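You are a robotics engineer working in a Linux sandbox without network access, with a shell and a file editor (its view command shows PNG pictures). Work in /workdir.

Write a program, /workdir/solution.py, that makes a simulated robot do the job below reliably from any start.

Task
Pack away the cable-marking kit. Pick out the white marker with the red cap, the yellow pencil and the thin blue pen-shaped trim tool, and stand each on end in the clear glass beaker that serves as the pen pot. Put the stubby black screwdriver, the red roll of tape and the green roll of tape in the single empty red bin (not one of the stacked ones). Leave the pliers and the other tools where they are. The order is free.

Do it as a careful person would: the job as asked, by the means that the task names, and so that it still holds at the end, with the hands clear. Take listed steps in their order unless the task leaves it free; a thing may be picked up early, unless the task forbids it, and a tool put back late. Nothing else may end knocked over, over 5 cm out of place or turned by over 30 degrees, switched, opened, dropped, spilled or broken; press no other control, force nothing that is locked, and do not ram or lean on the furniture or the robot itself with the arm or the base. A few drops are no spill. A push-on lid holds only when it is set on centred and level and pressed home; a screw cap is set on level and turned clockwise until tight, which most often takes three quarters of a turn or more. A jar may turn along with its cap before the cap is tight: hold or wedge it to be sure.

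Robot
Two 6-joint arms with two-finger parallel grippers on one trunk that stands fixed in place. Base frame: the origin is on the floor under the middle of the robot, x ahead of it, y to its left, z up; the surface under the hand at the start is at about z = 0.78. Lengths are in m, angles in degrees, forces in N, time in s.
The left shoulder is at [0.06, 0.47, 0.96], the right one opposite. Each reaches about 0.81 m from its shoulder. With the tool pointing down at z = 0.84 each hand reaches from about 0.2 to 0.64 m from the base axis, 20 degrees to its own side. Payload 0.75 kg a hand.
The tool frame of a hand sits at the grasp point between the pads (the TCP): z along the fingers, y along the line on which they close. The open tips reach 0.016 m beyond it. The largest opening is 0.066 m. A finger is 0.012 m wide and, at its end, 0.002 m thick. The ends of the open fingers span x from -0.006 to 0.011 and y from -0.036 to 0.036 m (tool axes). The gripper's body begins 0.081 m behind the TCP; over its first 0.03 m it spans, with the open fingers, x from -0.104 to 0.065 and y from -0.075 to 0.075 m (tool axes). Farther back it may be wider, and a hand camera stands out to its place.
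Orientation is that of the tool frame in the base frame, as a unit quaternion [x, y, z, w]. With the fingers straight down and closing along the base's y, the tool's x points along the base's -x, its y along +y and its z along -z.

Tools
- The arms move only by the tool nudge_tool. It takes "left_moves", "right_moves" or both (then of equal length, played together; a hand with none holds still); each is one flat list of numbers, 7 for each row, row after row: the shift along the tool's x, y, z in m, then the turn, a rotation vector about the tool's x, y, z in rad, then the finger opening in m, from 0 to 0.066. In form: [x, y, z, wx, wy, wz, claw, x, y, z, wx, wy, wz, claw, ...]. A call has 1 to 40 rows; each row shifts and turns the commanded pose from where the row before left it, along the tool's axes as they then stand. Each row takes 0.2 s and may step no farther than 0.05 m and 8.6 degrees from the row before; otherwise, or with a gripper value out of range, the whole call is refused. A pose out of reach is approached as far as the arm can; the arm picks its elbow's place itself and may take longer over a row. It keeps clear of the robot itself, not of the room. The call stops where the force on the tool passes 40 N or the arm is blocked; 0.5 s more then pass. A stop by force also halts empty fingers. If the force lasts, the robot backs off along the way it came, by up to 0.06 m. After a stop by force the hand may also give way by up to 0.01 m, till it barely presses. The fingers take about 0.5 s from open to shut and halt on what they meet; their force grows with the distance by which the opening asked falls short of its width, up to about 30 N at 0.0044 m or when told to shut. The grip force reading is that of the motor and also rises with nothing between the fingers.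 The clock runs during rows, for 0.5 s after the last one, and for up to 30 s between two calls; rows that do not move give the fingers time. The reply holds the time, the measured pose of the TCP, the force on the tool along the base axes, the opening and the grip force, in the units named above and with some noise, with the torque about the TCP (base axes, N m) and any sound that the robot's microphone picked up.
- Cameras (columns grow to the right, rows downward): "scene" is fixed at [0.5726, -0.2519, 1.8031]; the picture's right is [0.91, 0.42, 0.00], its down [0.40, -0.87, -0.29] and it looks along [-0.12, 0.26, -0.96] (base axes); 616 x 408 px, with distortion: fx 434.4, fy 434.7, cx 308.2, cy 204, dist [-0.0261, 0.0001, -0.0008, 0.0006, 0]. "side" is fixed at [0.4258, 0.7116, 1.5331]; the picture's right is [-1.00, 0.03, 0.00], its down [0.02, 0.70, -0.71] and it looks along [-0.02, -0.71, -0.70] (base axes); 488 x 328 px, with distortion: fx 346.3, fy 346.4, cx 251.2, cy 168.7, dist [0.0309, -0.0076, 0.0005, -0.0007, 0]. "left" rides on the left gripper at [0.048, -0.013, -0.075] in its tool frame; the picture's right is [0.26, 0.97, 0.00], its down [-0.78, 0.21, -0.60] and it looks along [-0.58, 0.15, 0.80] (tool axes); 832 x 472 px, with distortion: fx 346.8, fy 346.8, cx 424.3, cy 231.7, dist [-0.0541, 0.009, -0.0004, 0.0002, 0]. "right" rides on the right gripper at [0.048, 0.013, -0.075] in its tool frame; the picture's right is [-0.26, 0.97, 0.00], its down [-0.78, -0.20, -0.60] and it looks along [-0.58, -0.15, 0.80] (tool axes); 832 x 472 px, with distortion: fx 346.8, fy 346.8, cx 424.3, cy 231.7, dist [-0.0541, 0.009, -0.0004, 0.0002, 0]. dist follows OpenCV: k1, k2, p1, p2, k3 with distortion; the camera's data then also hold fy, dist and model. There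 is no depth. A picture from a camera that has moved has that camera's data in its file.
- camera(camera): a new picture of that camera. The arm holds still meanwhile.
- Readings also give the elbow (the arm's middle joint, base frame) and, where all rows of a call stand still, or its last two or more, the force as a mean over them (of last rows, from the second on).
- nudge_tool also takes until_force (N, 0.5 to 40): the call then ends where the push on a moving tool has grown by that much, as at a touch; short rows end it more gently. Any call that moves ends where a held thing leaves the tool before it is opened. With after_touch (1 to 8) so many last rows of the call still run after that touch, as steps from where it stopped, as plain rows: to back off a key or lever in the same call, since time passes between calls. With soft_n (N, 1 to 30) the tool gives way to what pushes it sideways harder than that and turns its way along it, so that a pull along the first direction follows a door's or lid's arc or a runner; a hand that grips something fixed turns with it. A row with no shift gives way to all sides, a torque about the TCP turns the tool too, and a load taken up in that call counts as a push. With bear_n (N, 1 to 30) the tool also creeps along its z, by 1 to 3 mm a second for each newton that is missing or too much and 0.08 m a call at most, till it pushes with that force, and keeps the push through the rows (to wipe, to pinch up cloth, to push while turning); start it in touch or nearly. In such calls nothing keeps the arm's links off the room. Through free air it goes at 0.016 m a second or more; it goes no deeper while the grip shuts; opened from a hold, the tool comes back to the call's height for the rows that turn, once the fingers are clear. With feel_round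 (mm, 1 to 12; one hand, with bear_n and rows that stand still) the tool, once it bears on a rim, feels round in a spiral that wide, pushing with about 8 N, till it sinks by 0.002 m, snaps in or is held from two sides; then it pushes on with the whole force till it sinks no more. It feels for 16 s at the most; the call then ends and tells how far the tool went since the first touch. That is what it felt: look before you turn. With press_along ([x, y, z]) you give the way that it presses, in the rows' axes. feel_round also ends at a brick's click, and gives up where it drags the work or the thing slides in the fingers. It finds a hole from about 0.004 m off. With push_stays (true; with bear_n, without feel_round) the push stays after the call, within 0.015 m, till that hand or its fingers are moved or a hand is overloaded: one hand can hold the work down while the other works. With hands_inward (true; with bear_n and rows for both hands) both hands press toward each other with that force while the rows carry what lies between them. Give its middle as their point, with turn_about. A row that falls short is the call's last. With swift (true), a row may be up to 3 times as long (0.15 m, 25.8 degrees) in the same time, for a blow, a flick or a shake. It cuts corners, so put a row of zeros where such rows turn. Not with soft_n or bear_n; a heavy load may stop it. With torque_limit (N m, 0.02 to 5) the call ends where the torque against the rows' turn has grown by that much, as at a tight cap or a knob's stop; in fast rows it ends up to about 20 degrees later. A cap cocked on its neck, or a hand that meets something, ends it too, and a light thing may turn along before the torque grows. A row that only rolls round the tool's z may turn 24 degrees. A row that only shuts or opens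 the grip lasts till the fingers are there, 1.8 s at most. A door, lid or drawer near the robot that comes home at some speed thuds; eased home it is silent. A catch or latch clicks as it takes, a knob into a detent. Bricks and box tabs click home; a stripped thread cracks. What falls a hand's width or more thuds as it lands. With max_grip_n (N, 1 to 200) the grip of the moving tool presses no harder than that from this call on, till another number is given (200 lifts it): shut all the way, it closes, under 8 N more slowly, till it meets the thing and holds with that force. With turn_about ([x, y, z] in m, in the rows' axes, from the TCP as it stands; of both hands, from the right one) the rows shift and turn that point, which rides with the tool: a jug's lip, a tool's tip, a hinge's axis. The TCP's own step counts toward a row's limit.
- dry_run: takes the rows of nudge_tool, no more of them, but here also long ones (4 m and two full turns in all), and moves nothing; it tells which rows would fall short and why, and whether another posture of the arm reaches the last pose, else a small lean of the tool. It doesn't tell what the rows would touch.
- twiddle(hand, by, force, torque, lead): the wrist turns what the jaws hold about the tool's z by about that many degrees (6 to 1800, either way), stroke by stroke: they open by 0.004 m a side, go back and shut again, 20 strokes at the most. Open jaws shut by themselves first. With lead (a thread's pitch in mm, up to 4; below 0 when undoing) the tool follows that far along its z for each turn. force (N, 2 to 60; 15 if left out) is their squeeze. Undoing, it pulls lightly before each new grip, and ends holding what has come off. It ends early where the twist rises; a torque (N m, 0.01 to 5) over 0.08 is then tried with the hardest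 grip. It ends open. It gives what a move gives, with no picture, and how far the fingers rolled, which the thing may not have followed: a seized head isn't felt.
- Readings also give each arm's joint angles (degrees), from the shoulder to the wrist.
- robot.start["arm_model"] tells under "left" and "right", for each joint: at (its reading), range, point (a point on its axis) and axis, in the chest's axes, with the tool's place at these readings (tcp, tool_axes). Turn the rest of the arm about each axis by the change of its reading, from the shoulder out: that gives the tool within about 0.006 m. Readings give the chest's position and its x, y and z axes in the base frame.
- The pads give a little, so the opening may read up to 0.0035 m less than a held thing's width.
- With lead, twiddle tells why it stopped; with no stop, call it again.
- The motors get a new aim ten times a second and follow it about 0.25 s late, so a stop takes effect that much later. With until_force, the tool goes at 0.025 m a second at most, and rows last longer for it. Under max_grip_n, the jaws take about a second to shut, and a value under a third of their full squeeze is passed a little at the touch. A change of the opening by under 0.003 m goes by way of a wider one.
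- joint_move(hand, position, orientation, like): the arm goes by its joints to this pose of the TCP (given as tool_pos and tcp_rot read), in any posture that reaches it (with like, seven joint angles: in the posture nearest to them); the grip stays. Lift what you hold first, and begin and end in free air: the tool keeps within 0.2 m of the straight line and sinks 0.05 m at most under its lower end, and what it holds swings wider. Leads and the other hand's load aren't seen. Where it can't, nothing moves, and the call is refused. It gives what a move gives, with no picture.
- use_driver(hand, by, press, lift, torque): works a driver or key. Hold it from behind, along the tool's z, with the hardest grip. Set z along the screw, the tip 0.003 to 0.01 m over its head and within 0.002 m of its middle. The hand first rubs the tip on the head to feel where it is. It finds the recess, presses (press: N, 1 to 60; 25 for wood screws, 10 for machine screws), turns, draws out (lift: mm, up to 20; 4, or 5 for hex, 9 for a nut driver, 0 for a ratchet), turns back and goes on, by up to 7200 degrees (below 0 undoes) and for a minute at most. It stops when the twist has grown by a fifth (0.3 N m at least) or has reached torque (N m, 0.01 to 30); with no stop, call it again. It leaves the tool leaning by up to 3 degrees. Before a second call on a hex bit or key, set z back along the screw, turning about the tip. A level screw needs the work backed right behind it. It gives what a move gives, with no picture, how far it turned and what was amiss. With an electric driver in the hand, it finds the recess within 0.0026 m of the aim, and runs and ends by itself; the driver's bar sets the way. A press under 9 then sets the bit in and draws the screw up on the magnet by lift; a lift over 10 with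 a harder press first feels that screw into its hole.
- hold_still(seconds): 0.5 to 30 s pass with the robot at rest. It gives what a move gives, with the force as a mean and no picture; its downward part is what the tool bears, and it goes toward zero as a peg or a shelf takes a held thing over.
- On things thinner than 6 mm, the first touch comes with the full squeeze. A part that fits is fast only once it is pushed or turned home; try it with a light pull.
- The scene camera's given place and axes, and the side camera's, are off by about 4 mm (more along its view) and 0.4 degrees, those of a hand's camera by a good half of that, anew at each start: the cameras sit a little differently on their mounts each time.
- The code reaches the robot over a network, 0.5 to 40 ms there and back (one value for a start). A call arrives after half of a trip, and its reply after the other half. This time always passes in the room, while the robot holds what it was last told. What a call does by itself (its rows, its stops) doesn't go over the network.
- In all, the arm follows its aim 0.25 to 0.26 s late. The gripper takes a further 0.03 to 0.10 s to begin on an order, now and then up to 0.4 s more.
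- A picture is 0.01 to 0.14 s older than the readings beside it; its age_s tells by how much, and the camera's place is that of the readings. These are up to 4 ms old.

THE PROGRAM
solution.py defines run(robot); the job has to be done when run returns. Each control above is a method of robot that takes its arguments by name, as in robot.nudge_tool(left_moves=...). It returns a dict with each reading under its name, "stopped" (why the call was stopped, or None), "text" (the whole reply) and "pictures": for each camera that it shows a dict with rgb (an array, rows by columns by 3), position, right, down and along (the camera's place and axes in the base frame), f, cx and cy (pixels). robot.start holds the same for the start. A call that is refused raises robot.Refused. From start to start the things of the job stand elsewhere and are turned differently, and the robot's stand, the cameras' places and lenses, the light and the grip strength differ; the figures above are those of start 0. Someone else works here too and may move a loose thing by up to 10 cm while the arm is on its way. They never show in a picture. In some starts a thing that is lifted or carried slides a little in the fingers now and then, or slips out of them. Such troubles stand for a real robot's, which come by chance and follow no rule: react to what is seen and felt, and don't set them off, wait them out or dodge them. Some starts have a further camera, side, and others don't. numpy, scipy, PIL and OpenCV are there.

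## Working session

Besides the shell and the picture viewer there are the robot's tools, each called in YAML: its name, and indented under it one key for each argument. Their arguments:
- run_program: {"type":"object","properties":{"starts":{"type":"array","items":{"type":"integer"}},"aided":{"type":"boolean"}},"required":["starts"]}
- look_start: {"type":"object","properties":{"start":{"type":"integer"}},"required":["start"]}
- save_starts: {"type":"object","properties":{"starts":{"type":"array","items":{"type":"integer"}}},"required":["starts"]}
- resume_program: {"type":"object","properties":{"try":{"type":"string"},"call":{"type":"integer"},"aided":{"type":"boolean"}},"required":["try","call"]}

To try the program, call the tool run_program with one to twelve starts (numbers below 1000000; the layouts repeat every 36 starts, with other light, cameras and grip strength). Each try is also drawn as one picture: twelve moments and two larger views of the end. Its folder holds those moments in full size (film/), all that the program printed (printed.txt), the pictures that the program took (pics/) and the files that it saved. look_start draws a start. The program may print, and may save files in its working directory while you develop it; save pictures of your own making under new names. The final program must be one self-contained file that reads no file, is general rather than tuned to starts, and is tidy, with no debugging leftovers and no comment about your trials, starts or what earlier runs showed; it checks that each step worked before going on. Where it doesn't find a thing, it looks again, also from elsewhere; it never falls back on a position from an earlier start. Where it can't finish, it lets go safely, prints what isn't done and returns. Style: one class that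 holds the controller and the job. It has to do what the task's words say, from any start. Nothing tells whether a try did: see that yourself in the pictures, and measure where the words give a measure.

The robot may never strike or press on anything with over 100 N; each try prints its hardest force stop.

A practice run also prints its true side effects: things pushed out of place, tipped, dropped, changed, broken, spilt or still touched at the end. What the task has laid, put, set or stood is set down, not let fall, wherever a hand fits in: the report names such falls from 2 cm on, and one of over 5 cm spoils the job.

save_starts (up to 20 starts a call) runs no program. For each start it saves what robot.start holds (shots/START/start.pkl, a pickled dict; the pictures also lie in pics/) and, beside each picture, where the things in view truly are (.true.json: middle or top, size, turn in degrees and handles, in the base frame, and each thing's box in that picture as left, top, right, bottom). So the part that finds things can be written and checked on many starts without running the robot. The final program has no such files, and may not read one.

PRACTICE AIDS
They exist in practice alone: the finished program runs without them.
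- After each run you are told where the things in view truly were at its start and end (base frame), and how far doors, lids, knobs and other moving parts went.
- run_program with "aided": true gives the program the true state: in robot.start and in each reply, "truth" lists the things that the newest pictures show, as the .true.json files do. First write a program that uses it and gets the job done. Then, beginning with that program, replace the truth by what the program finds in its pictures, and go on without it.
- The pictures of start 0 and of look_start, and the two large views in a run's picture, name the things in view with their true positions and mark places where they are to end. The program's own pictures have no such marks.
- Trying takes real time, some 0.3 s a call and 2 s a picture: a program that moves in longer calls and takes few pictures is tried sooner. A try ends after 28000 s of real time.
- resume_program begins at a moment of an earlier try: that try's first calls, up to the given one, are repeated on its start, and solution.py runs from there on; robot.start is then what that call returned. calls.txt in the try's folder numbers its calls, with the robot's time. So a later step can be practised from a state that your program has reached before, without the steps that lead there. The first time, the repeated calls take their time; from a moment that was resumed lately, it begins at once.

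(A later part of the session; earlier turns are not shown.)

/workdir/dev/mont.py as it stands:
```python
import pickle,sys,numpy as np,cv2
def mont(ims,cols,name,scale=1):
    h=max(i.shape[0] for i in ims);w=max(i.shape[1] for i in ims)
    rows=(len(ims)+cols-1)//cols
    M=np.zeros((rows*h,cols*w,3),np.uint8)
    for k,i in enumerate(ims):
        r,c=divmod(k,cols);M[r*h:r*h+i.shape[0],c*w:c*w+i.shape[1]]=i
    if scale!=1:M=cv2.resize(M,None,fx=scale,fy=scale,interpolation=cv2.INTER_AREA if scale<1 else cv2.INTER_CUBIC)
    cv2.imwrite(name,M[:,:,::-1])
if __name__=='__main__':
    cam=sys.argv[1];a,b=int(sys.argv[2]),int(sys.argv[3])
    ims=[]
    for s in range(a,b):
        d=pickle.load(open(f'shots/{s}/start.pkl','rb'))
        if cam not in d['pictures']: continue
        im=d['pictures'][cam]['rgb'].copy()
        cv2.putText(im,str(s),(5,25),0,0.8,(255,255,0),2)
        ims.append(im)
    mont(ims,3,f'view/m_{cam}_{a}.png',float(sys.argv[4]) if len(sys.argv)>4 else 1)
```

View /workdir/view/m_scene_0.png

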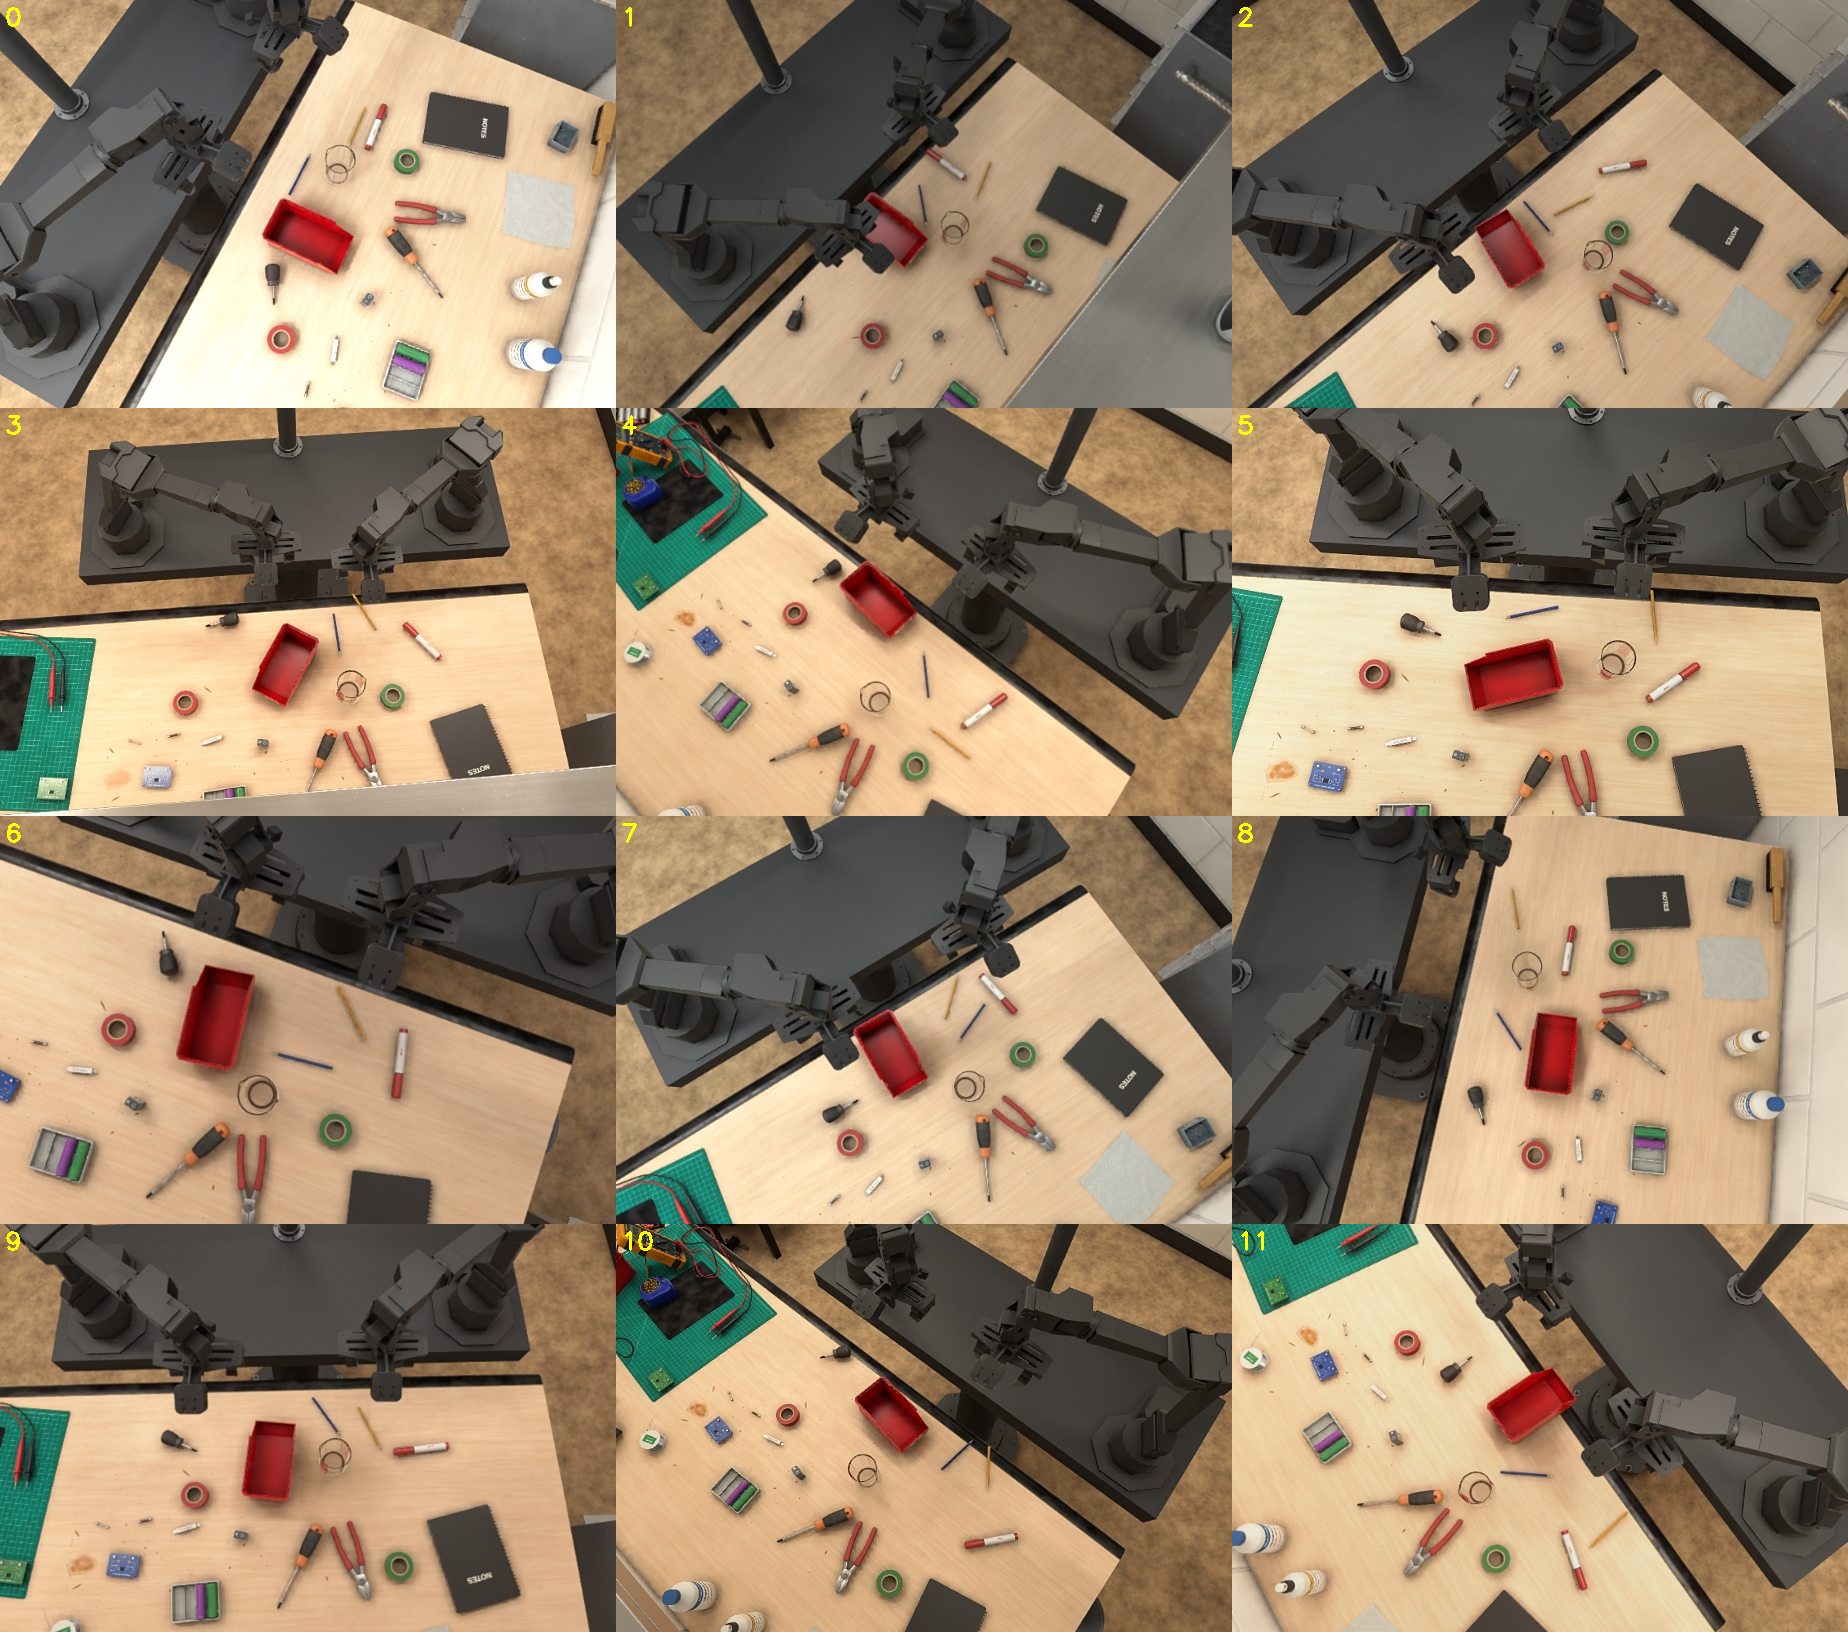

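View /workdir/view/m_scene_12.png

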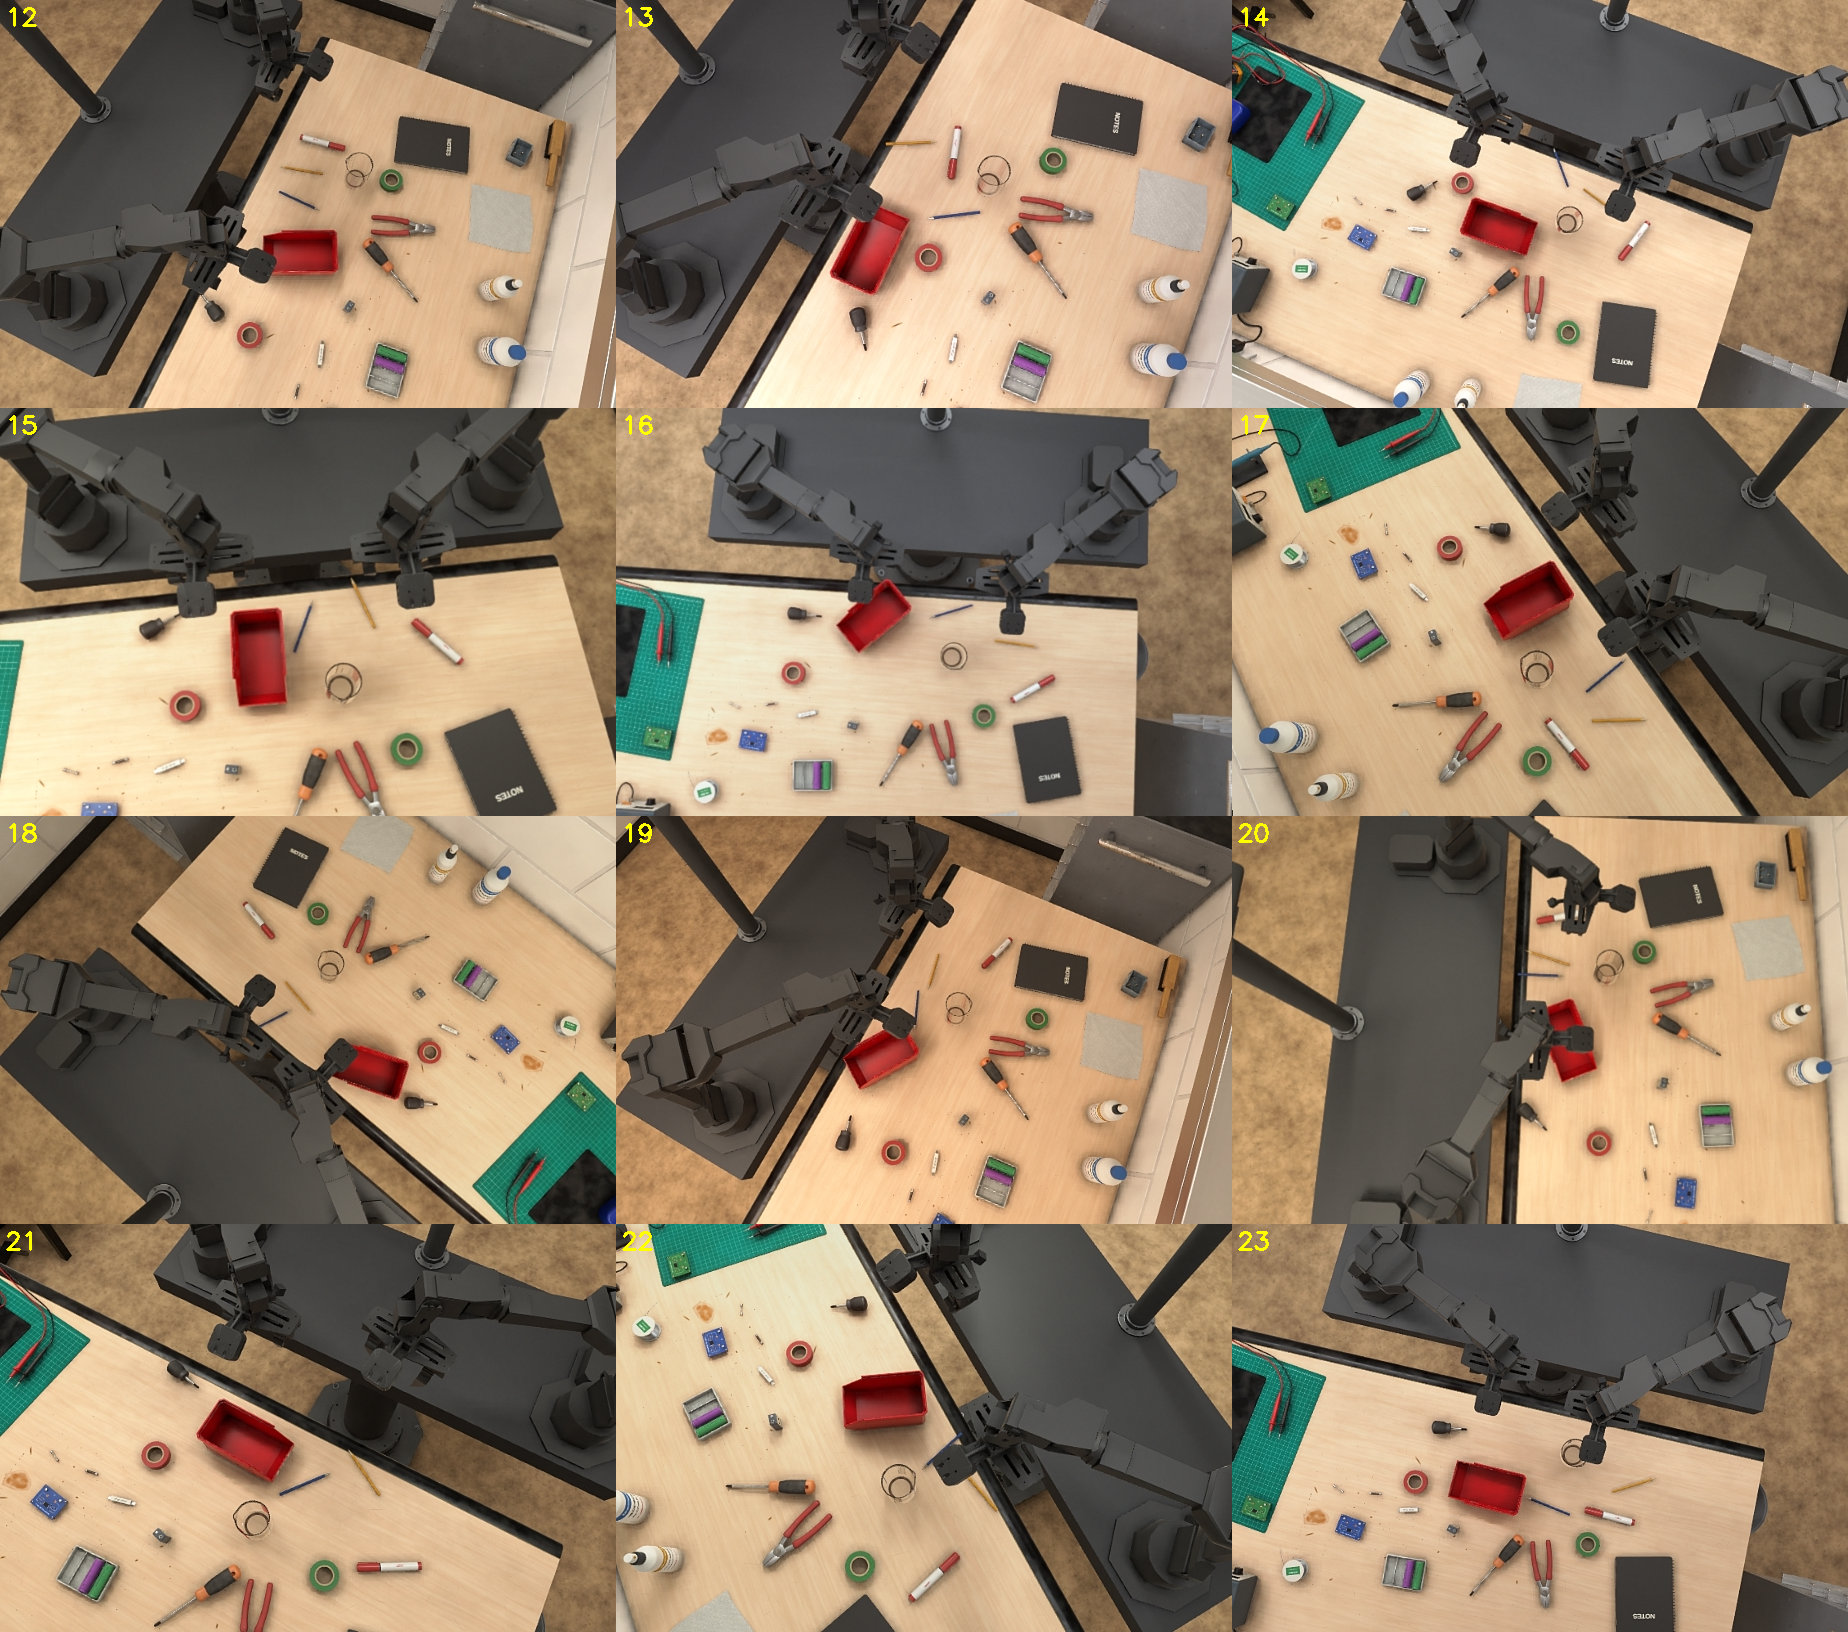

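View /workdir/view/m_scene_24.png

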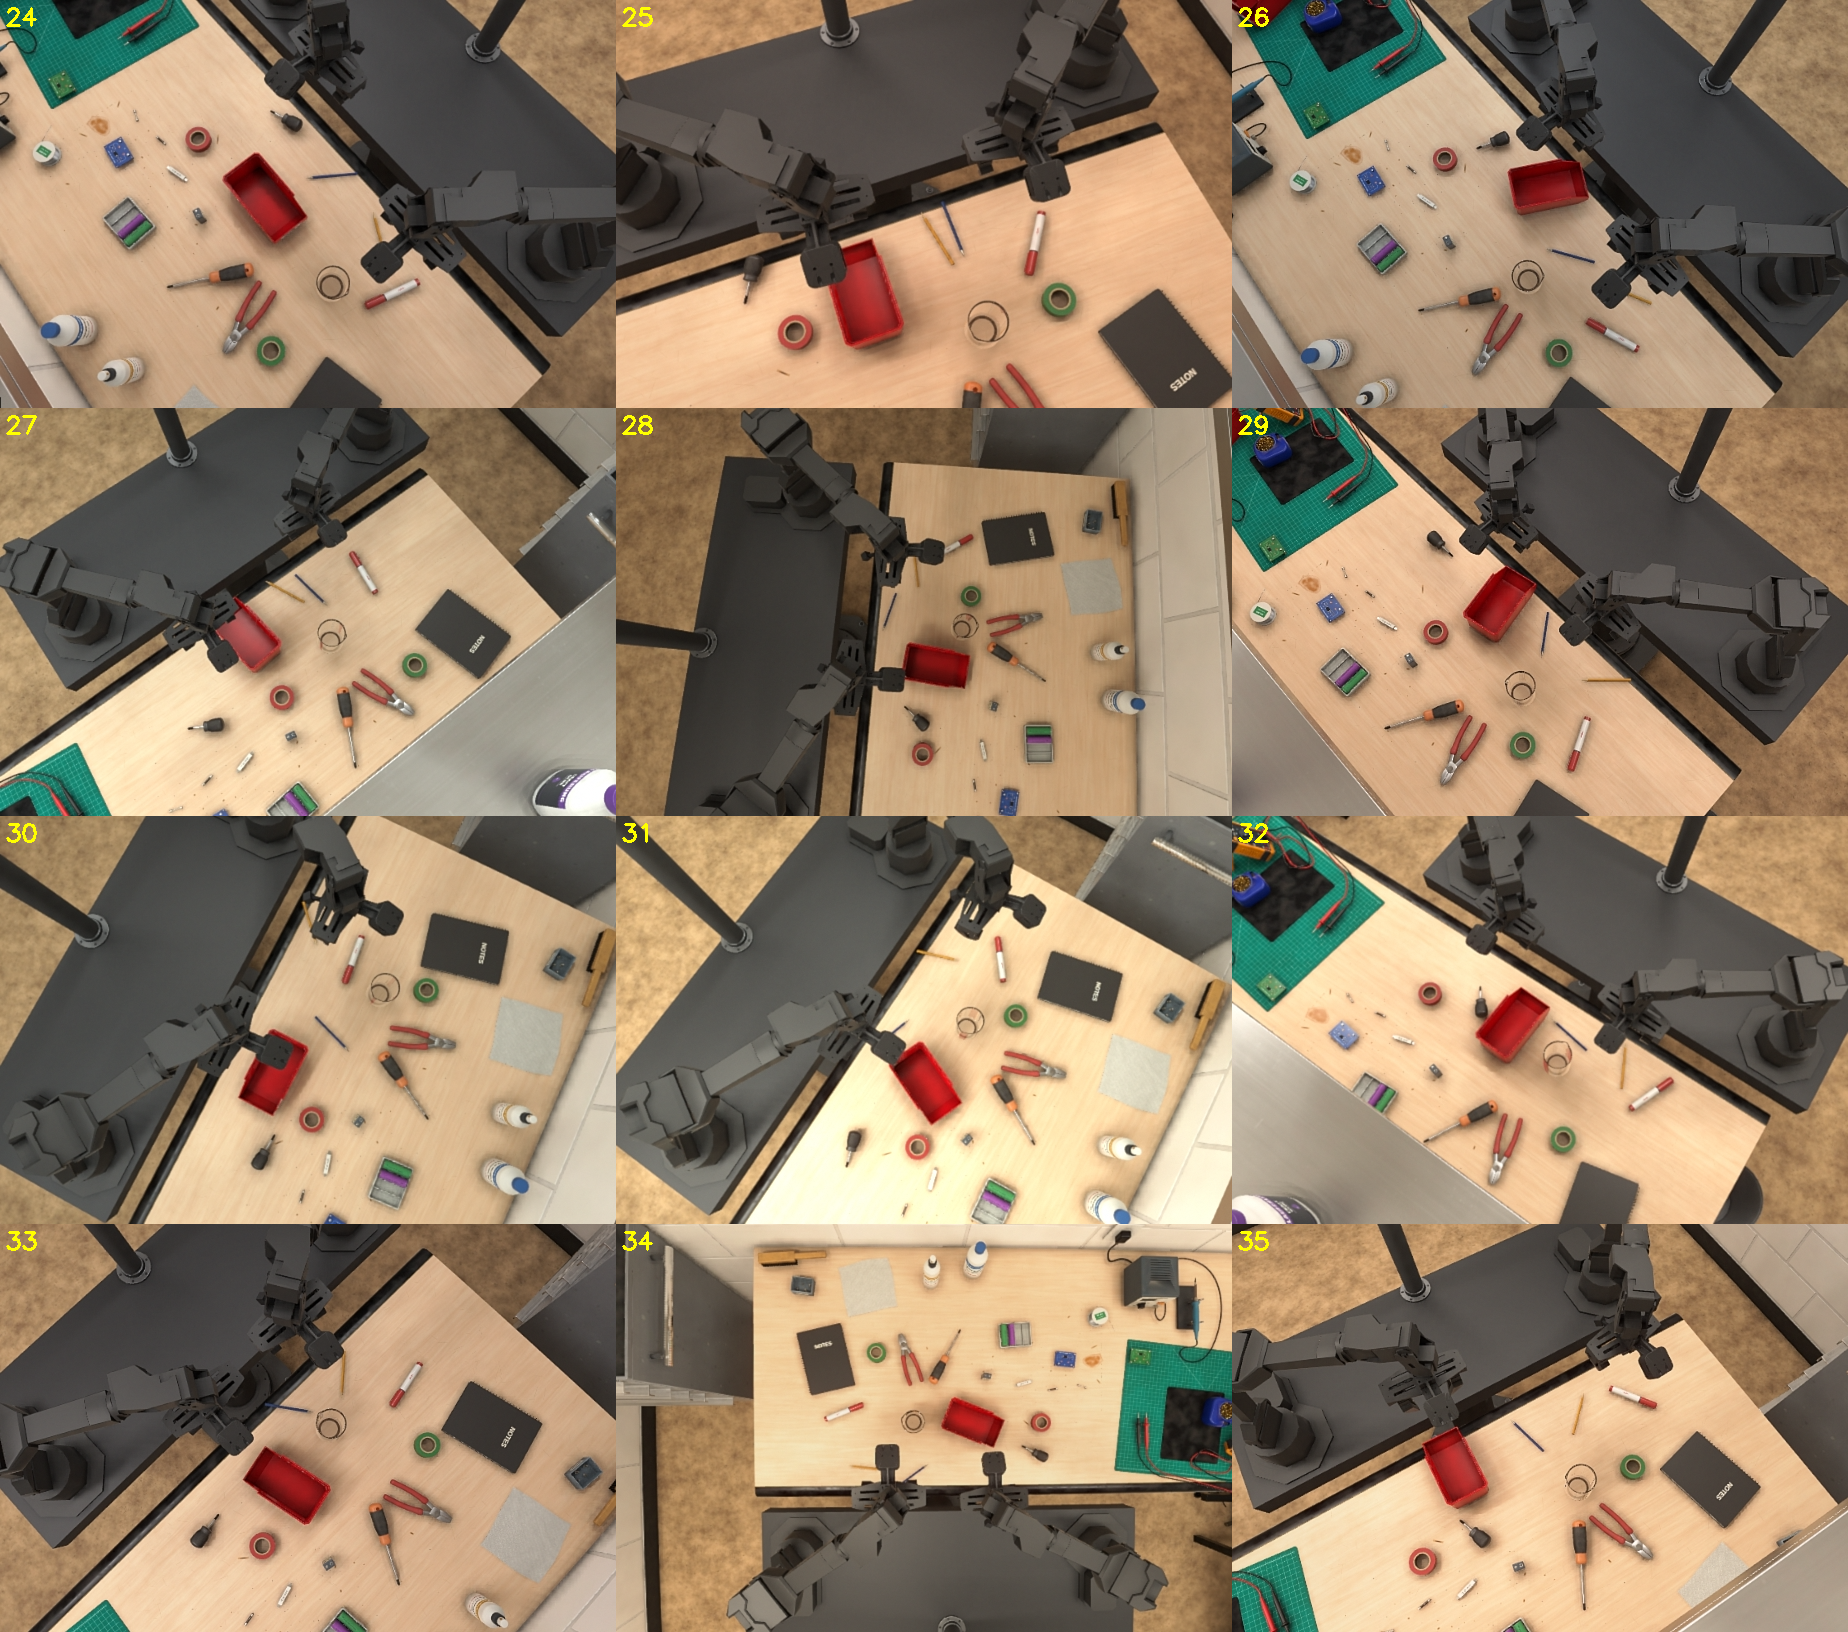

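```bash
cd /workdir; python3 - <<'E'
import pickle,sys
sys.path.insert(0,'dev')
from mont import mont
ims=[]
for s in (1,8,21):
    d=pickle.load(open(f'shots/{s}/start.pkl','rb'))
    ims+= [d['pictures']['left']['rgb'],d['pictures']['right']['rgb']]
mont(ims,2,'view/hands.png')
E
cat shots/0/pics/000_left.true.json
```

```text
{"time_s": 0.0, "things": [{"name": "marker pen", "centre": [0.511, 0.299, 0.789], "size": [0.135, 0.02, 0.018], "yaw": 94.0, "tilt": 0, "foot_top_z": [0.78, 0.798], "box": [414, 245, 512, 274]}, {"name": "lab beaker", "centre": [0.47, 0.14, 0.827], "size": [0.075, 0.071, 0.095], "yaw": -11.0, "tilt": 0, "foot_top_z": [0.78, 0.875], "box": [303, 180, 380, 272]}, {"name": "pencil", "centre": [0.464, 0.281, 0.783], "size": [0.007, 0.12, 0.006], "yaw": 2.0, "tilt": 0, "foot_top_z": [0.78, 0.786], "box": [411, 216, 505, 237]}, {"name": "trim tool", "centre": [0.387, 0.096, 0.783], "size": [0.007, 0.12, 0.006], "yaw": -180.0, "tilt": 0, "foot_top_z": [0.78, 0.786], "box": [272, 115, 383, 148]}, {"name": "stubby screwdriver", "centre": [0.451, -0.178, 0.796], "size": [0.095, 0.036, 0.033], "yaw": -61.0, "tilt": 0, "foot_top_z": [0.78, 0.813], "handles": [[0.438, -0.155, 0.796]], "box": [54, 109, 100, 145]}, {"name": "stacking parts bin", "centre": [0.48, -0.05, 0.82], "size": [0.106, 0.189, 0.08], "yaw": -90.0, "tilt": 0, "foot_top_z": [0.78, 0.859], "box": [92, 91, 242, 146]}, {"name": "insulating tape", "centre": [0.522, -0.28, 0.789], "size": [0.062, 0.062, 0.019], "yaw": 172.0, "tilt": 0, "foot_top_z": [0.78, 0.799], "box": [-8, 139, 35, 157]}, {"name": "insulating tape", "centre": [0.617, 0.241, 0.789], "size": [0.062, 0.062, 0.019], "yaw": 46.0, "tilt": 0, "foot_top_z": [0.78, 0.799], "box": [382, 288, 424, 329]}]}
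```

View /workdir/view/hands.png

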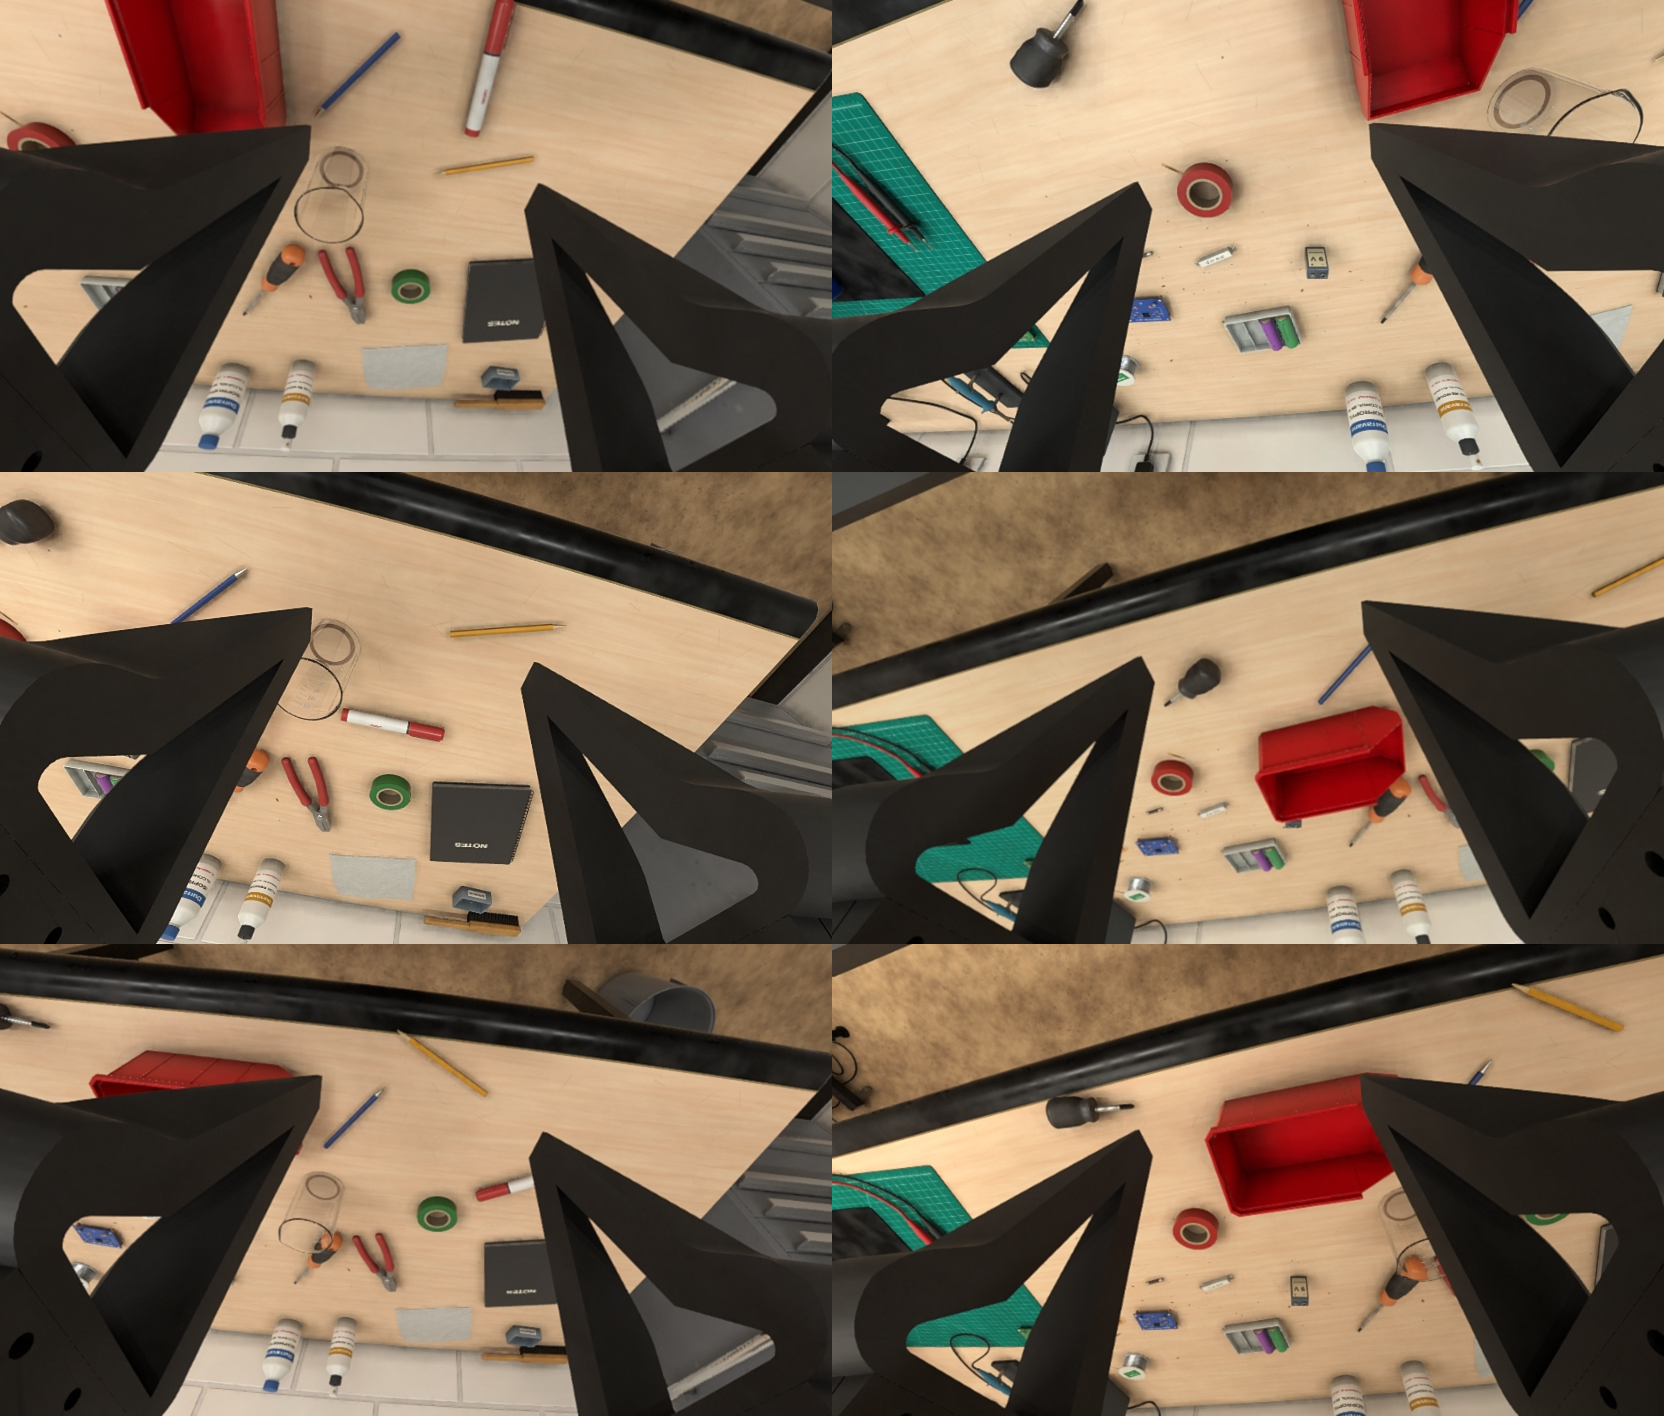

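```bash
cd /workdir; cat > dev/kin.py <<'E'
import numpy as np, pickle
from scipy.spatial.transform import Rotation as Rot
L1=0.3059
class Kin:
    def __init__(s,start,side):
        m=start['arm_model'][side]
        idx=[0,1,3,4,5,6]
        s.at=np.radians(np.array(m['at'])[idx]); s.rng=np.radians(np.array(m['range'])[idx])
        c=np.array(start['chest position'])
        s.p=np.array(m['point'])[idx]+c; s.a=np.array(m['axis'])[idx]; s.a/=np.linalg.norm(s.a,axis=1)[:,None]
        s.tcp=np.array(m['tcp'])+c; s.R=Rot.from_matrix(np.array(m['tool_axes']).T).as_matrix()
    def fk(s,q,full=False):
        R=np.eye(3);t=np.zeros(3);P=[];A=[]
        for i in range(6):
            P.append(R@s.p[i]+t);A.append(R@s.a[i])
            r=Rot.from_rotvec(s.a[i]*(q[i]-s.at[i])).as_matrix()
            t=R@(s.p[i]-r@s.p[i])+t;R=R@r
        if full: return R@s.tcp+t,R@s.R,np.array(P),np.array(A)
        return R@s.tcp+t,R@s.R
def q_of(rep,side): return np.radians(np.array(rep[side+'_joint angles'])[[0,1,3,4,5,6]])
if __name__=='__main__':
    np.set_printoptions(precision=4,suppress=True)
    for st in (0,5,8):
        d=pickle.load(open(f'shots/{st}/start.pkl','rb'))
        for side in('left','right'):
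            k=Kin(d,side);p,R,P,A=k.fk(np.zeros(6),True)
            print(st,side,p,R.ravel(),'\n',np.c_[P,A])
E
python3 dev/kin.py | head -30
cat > solution.py <<'E'
import numpy as np, pickle, time
from scipy.spatial.transform import Rotation as Rot
DOWN=np.diag([-1.,1,-1])
def Rz(a): return Rot.from_euler('z',a,degrees=True).as_matrix()
def Ry(a): return Rot.from_euler('y',a,degrees=True).as_matrix()
def run(robot):
    log=[('start',robot.start,None)]
    cmd={s:(np.array(robot.start[s+'_tool_pos']),Rot.from_quat(robot.start[s+'_tcp_rot']).as_matrix()) for s in('left','right')}
    def go(s,p,R,g,step=0.03,still=0,**kw):
        p0,R0=cmd[s];p=np.array(p,float)
        w=Rot.from_matrix(R0.T@R).as_rotvec()
        n=int(max(1,np.ceil(np.linalg.norm(p-p0)/step),np.ceil(np.linalg.norm(w)/0.12)))
        rows=[];Rc=R0
        for i in range(n):
            rows+=list(Rc.T@(p-p0)/n)+list(w/n)+[g];Rc=Rc@Rot.from_rotvec(w/n).as_matrix()
        rows+=[0,0,0,0,0,0,g]*still
        t=time.time()
        r=robot.nudge_tool(**{s+'_moves':[float(x) for x in rows]},**kw)
        cmd[s]=(p,R)
        Rm=Rot.from_quat(r[s+'_tcp_rot']).as_matrix()
        print(s,'n',n,'t',r['time_s'],'real %.2f'%(time.time()-t),'err mm',np.round((np.array(r[s+'_tool_pos'])-p)*1000,1),'deg',np.round(np.degrees(Rot.from_matrix(Rm@R.T).as_rotvec()),2),'F',r[s+'_force'],'w',r[s+'_gripper_width'],r['stopped'],list(r['pictures']))
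        log.append(('move',r,(s,p,R)))
        return r
    def cam(c):
        t=time.time();r=robot.camera(camera=c);log.append(('cam',r,c));print('cam',c,'real %.2f'%(time.time()-t),r.get('time_s'),list(r['pictures']))
        return r
    r=go('right',[0.22,-0.45,1.05],DOWN,0.066)
    print(r['text'])
    r=go('left',[0.22,0.45,1.05],DOWN,0.066)
    r=cam('scene');print(r['text'],r.keys())
    for p,R in [([0.35,0.2,1.0],DOWN),([0.35,0.2,0.92],DOWN),([0.5,0.25,0.92],DOWN),([0.5,0.25,0.92],Rz(60)@DOWN),([0.5,0.25,0.92],Rz(-90)@DOWN),([0.5,0.25,0.92],Rz(-30)@Ry(-30)@DOWN),([0.35,0.0,0.95],Rz(-50)@DOWN),([0.62,0.22,0.9],Rz(-25)@Ry(-25)@DOWN),([0.45,0.3,0.92],Rz(-25)@Ry(30)@DOWN)]:
        go('left',p,R,0.066,still=1);cam('left')
    go('left',[0.4,0.4,0.9],DOWN,0.066)
    for g in (0.045,0.03,0.015,0.0):
        go('left',[0.4,0.4,0.9],DOWN,g,still=2);cam('left')
    cam('side');cam('scene')
    for z in (0.83,0.81,0.805,0.80,0.795,0.79,0.785,0.78,0.775):
        go('left',[0.4,0.4,z],DOWN,0.02,step=0.02,still=2)
    cam('left')
    go('left',[0.4,0.4,0.9],DOWN,0.02)
    r=go('left',[0.4,0.4,0.77],DOWN,0.02,step=0.01,until_force=4);print(r['text'])
    r=robot.nudge_tool(left_moves=[0,0,0,0,0,0,0.02]*3);print(r['text'])
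    r=robot.nudge_tool(left_moves=[0,0,-0.03,0,0,0,0.02]*2);print(r['text'])
    r=robot.dry_run(left_moves=[-0.5,0,0,0,0,0,0.02]);print(r)
    pickle.dump(log,open('log.pkl','wb'))
E
```

```text
0 left [0.1196 0.4699 1.7598] [ 1.      0.0007 -0.0007 -0.0007  1.     -0.0001  0.0007  0.0001  1.    ] 
 [[ 0.0601  0.4699  0.912   0.      0.     -1.    ]
 [ 0.0601  0.4699  0.9601  0.      1.      0.    ]
 [ 0.1197  0.4699  1.2601  0.      1.      0.    ]
 [ 0.1197  0.4699  1.4601  0.     -0.     -1.    ]
 [ 0.1197  0.4699  1.5601 -0.0001  1.      0.0001]
 [ 0.1197  0.4699  1.6649 -0.0001  0.0001 -1.    ]]
0 right [ 0.1196 -0.4701  1.7598] [ 1.     -0.0008 -0.0008  0.0008  1.     -0.      0.0008  0.      1.    ] 
 [[ 0.0601 -0.4701  0.9121  0.      0.      1.    ]
 [ 0.0601 -0.4701  0.9601 -0.      1.      0.    ]
 [ 0.1197 -0.4701  1.2601 -0.      1.     -0.    ]
 [ 0.1197 -0.4701  1.4601 -0.0001  0.      1.    ]
 [ 0.1197 -0.4701  1.5601 -0.      1.      0.    ]
 [ 0.1197 -0.4701  1.6648 -0.     -0.      1.    ]]
5 left [0.1195 0.4702 1.7596] [ 1.      0.0008 -0.0008 -0.0008  1.      0.0001  0.0008 -0.0001  1.    ] 
 [[ 0.0601  0.4701  0.9118  0.      0.     -1.    ]
 [ 0.0601  0.4701  0.9598 -0.      1.      0.    ]
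 [ 0.1196  0.4701  1.2598 -0.      1.      0.    ]
 [ 0.1196  0.4701  1.4598  0.0001 -0.     -1.    ]
 [ 0.1196  0.4702  1.5598  0.      1.     -0.0001]
 [ 0.1196  0.4702  1.6646  0.     -0.0001 -1.    ]]
5 right [ 0.1198 -0.4699  1.7595] [ 1.     -0.0006 -0.0009  0.0006  1.      0.0002  0.0009 -0.0002  1.    ] 
 [[ 0.0601 -0.4699  0.9117  0.      0.      1.    ]
 [ 0.0601 -0.4699  0.9598  0.      1.      0.    ]
 [ 0.1197 -0.4699  1.2598  0.      1.      0.    ]
 [ 0.1197 -0.4699  1.4598  0.0001  0.0001  1.    ]
 [ 0.1198 -0.4699  1.5598  0.0002  1.     -0.0001]
 [ 0.1198 -0.4699  1.6645 -0.      0.0002  1.    ]]
8 left [0.1193 0.4701 1.7599] [ 1.      0.0006 -0.0008 -0.0006  1.      0.      0.0008 -0.      1.    ] 
 [[ 0.0599  0.4701  0.912   0.      0.     -1.    ]
```

run_program:
  starts: [0]
  aided: true

```text
start 0: the program ran to its end; ended at 52 s after 47 calls; force stops 1, the hardest at 46 N; side effects: none; picture: runs/003_start0/film.png
truly, at the start (base frame, m): marker pen middle [0.511, 0.299, 0.789], turned 94.0 degrees; lab beaker middle [0.47, 0.14, 0.827], turned -11.0 degrees; pencil middle [0.464, 0.281, 0.783], turned 2.0 degrees; trim tool middle [0.387, 0.096, 0.783], turned -180.0 degrees; stubby screwdriver middle [0.451, -0.178, 0.796], turned -61.0 degrees; stacking parts bin middle [0.48, -0.05, 0.82], turned -90.0 degrees; insulating tape middle [0.522, -0.28, 0.789], turned 172.0 degrees; insulating tape middle [0.617, 0.241, 0.789], turned 46.0 degrees
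truly, at the end (base frame, m): marker pen middle [0.511, 0.299, 0.789], turned 94.0 degrees; lab beaker middle [0.47, 0.14, 0.827], turned -11.0 degrees; pencil middle [0.464, 0.281, 0.783], turned 2.0 degrees; trim tool middle [0.387, 0.096, 0.783], turned -180.0 degrees; stubby screwdriver middle [0.451, -0.178, 0.796], turned -61.0 degrees; stacking parts bin middle [0.48, -0.05, 0.82], turned -90.0 degrees; insulating tape middle [0.522, -0.28, 0.789], turned 172.0 degrees; insulating tape middle [0.617, 0.241, 0.789], turned 46.0 degrees; notebook middle [0.72, 0.41, 0.786], turned -77.0 degrees; black test probe middle [0.48, -0.644, 0.79], turned -87.0 degrees; red test probe middle [0.48, -0.671, 0.79], turned -87.0 degrees
truly, parts that move: spray button slides from 0 (shut) to 6 (open) mm: -0 at the start, -0 to -0 on the way, -0 at the end
0.4576, 1.2596]
right_tool_pos: [0.2188, -0.452, 1.0486]
right_tcp_rot: [0.002, 1.0, 0.01, -0.004]
right_force: [-0.1, 0.9, 0.5]
right_ft_torque: [-0.09, 0.02, 0.03]
right_gripper_width: 0.066
right_gripper_force: 0.0
right_joint angles: [5.1, -38.2, 0.0, 125.2, 1.2, 93.3, 5.3]
right_elbow: [-0.0745, -0.4826, 1.2319]
left joints allow a turn about the tool's z of: [180.0, -160.0]
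chest position: [0.0002, -0.0001, 0.9601]
chest axes: [[1.0, 0.0, 0.0], [0.0, 1.0, 0.0], [0.0, 0.0, 1.0]]
stops so far: 1, the hardest at 46 N
{'stopped': None, 'text': 'left hand would fall short: row 1 (row 1: the arm is stretched; short by 0.278 m and 0.0 degrees; no clear posture reaches the last pose from here)', 'left hand would fall short': 'row 1 (row 1: the arm is stretched; short by 0.278 m and 0.0 degrees; no clear posture reaches the last pose from here)', 'truth': [{'name': 'marker pen', 'centre': [0.511, 0.299, 0.789], 'size': [0.135, 0.02, 0.018], 'yaw': 94.0, 'tilt': 0, 'foot_top_z': [0.78, 0.798]}, {'name': 'lab beaker', 'centre': [0.47, 0.14, 0.827], 'size': [0.075, 0.071, 0.095], 'yaw': -11.0, 'tilt': 0, 'foot_top_z': [0.78, 0.875]}, {'name': 'pencil', 'centre': [0.464, 0.281, 0.783], 'size': [0.007, 0.12, 0.006], 'yaw': 2.0, 'tilt': 0, 'foot_top_z': [0.78, 0.786]}, {'name': 'trim tool', 'centre': [0.387, 0.096, 0.783], 'size': [0.007, 0.12, 0.006], 'yaw': -180.0, 'tilt': 0, 'foot_top_z': [0.78, 0.786]}, {'name': 'stubby screwdriver', 'centre': [0.451, -0.178, 0.796], 'size': [0.095, 0.036, 0.033], 'yaw': -61.0, 'tilt': 0, 'foot_top_z': [0.78, 0.813], 'handles': [[0.438, -0.155, 0.796]]}, {'name': 'stacking parts bin', 'centre': [0.48, -0.05, 0.82], 'size': [0.106, 0.189, 0.08], 'yaw': -90.0, 'tilt': 0, 'foot_top_z': [0.78, 0.859]}, {'name': 'insulating tape', 'centre': [0.522, -0.28, 0.789], 'size': [0.062, 0.062, 0.019], 'yaw': 172.0, 'tilt': 0, 'foot_top_z': [0.78, 0.799]}, {'name': 'insulating tape', 'centre': [0.617, 0.241, 0.789], 'size': [0.062, 0.062, 0.019], 'yaw': 46.0, 'tilt': 0, 'foot_top_z': [0.78, 0.799]}, {'name': 'notebook', 'centre': [0.72, 0.41, 0.786], 'size': [0.155, 0.21, 0.013], 'yaw': -77.0, 'tilt': 0, 'foot_top_z': [0.78, 0.793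]}, {'name': 'black test probe', 'centre': [0.48, -0.644, 0.79], 'size': [0.018, 0.018, 0.123], 'yaw': -87.0, 'tilt': 87, 'foot_top_z': [0.778, 0.802]}, {'name': 'red test probe', 'centre': [0.48, -0.671, 0.79], 'size': [0.018, 0.018, 0.123], 'yaw': -87.0, 'tilt': 87, 'foot_top_z': [0.778, 0.802]}], 'pictures': {}}
```

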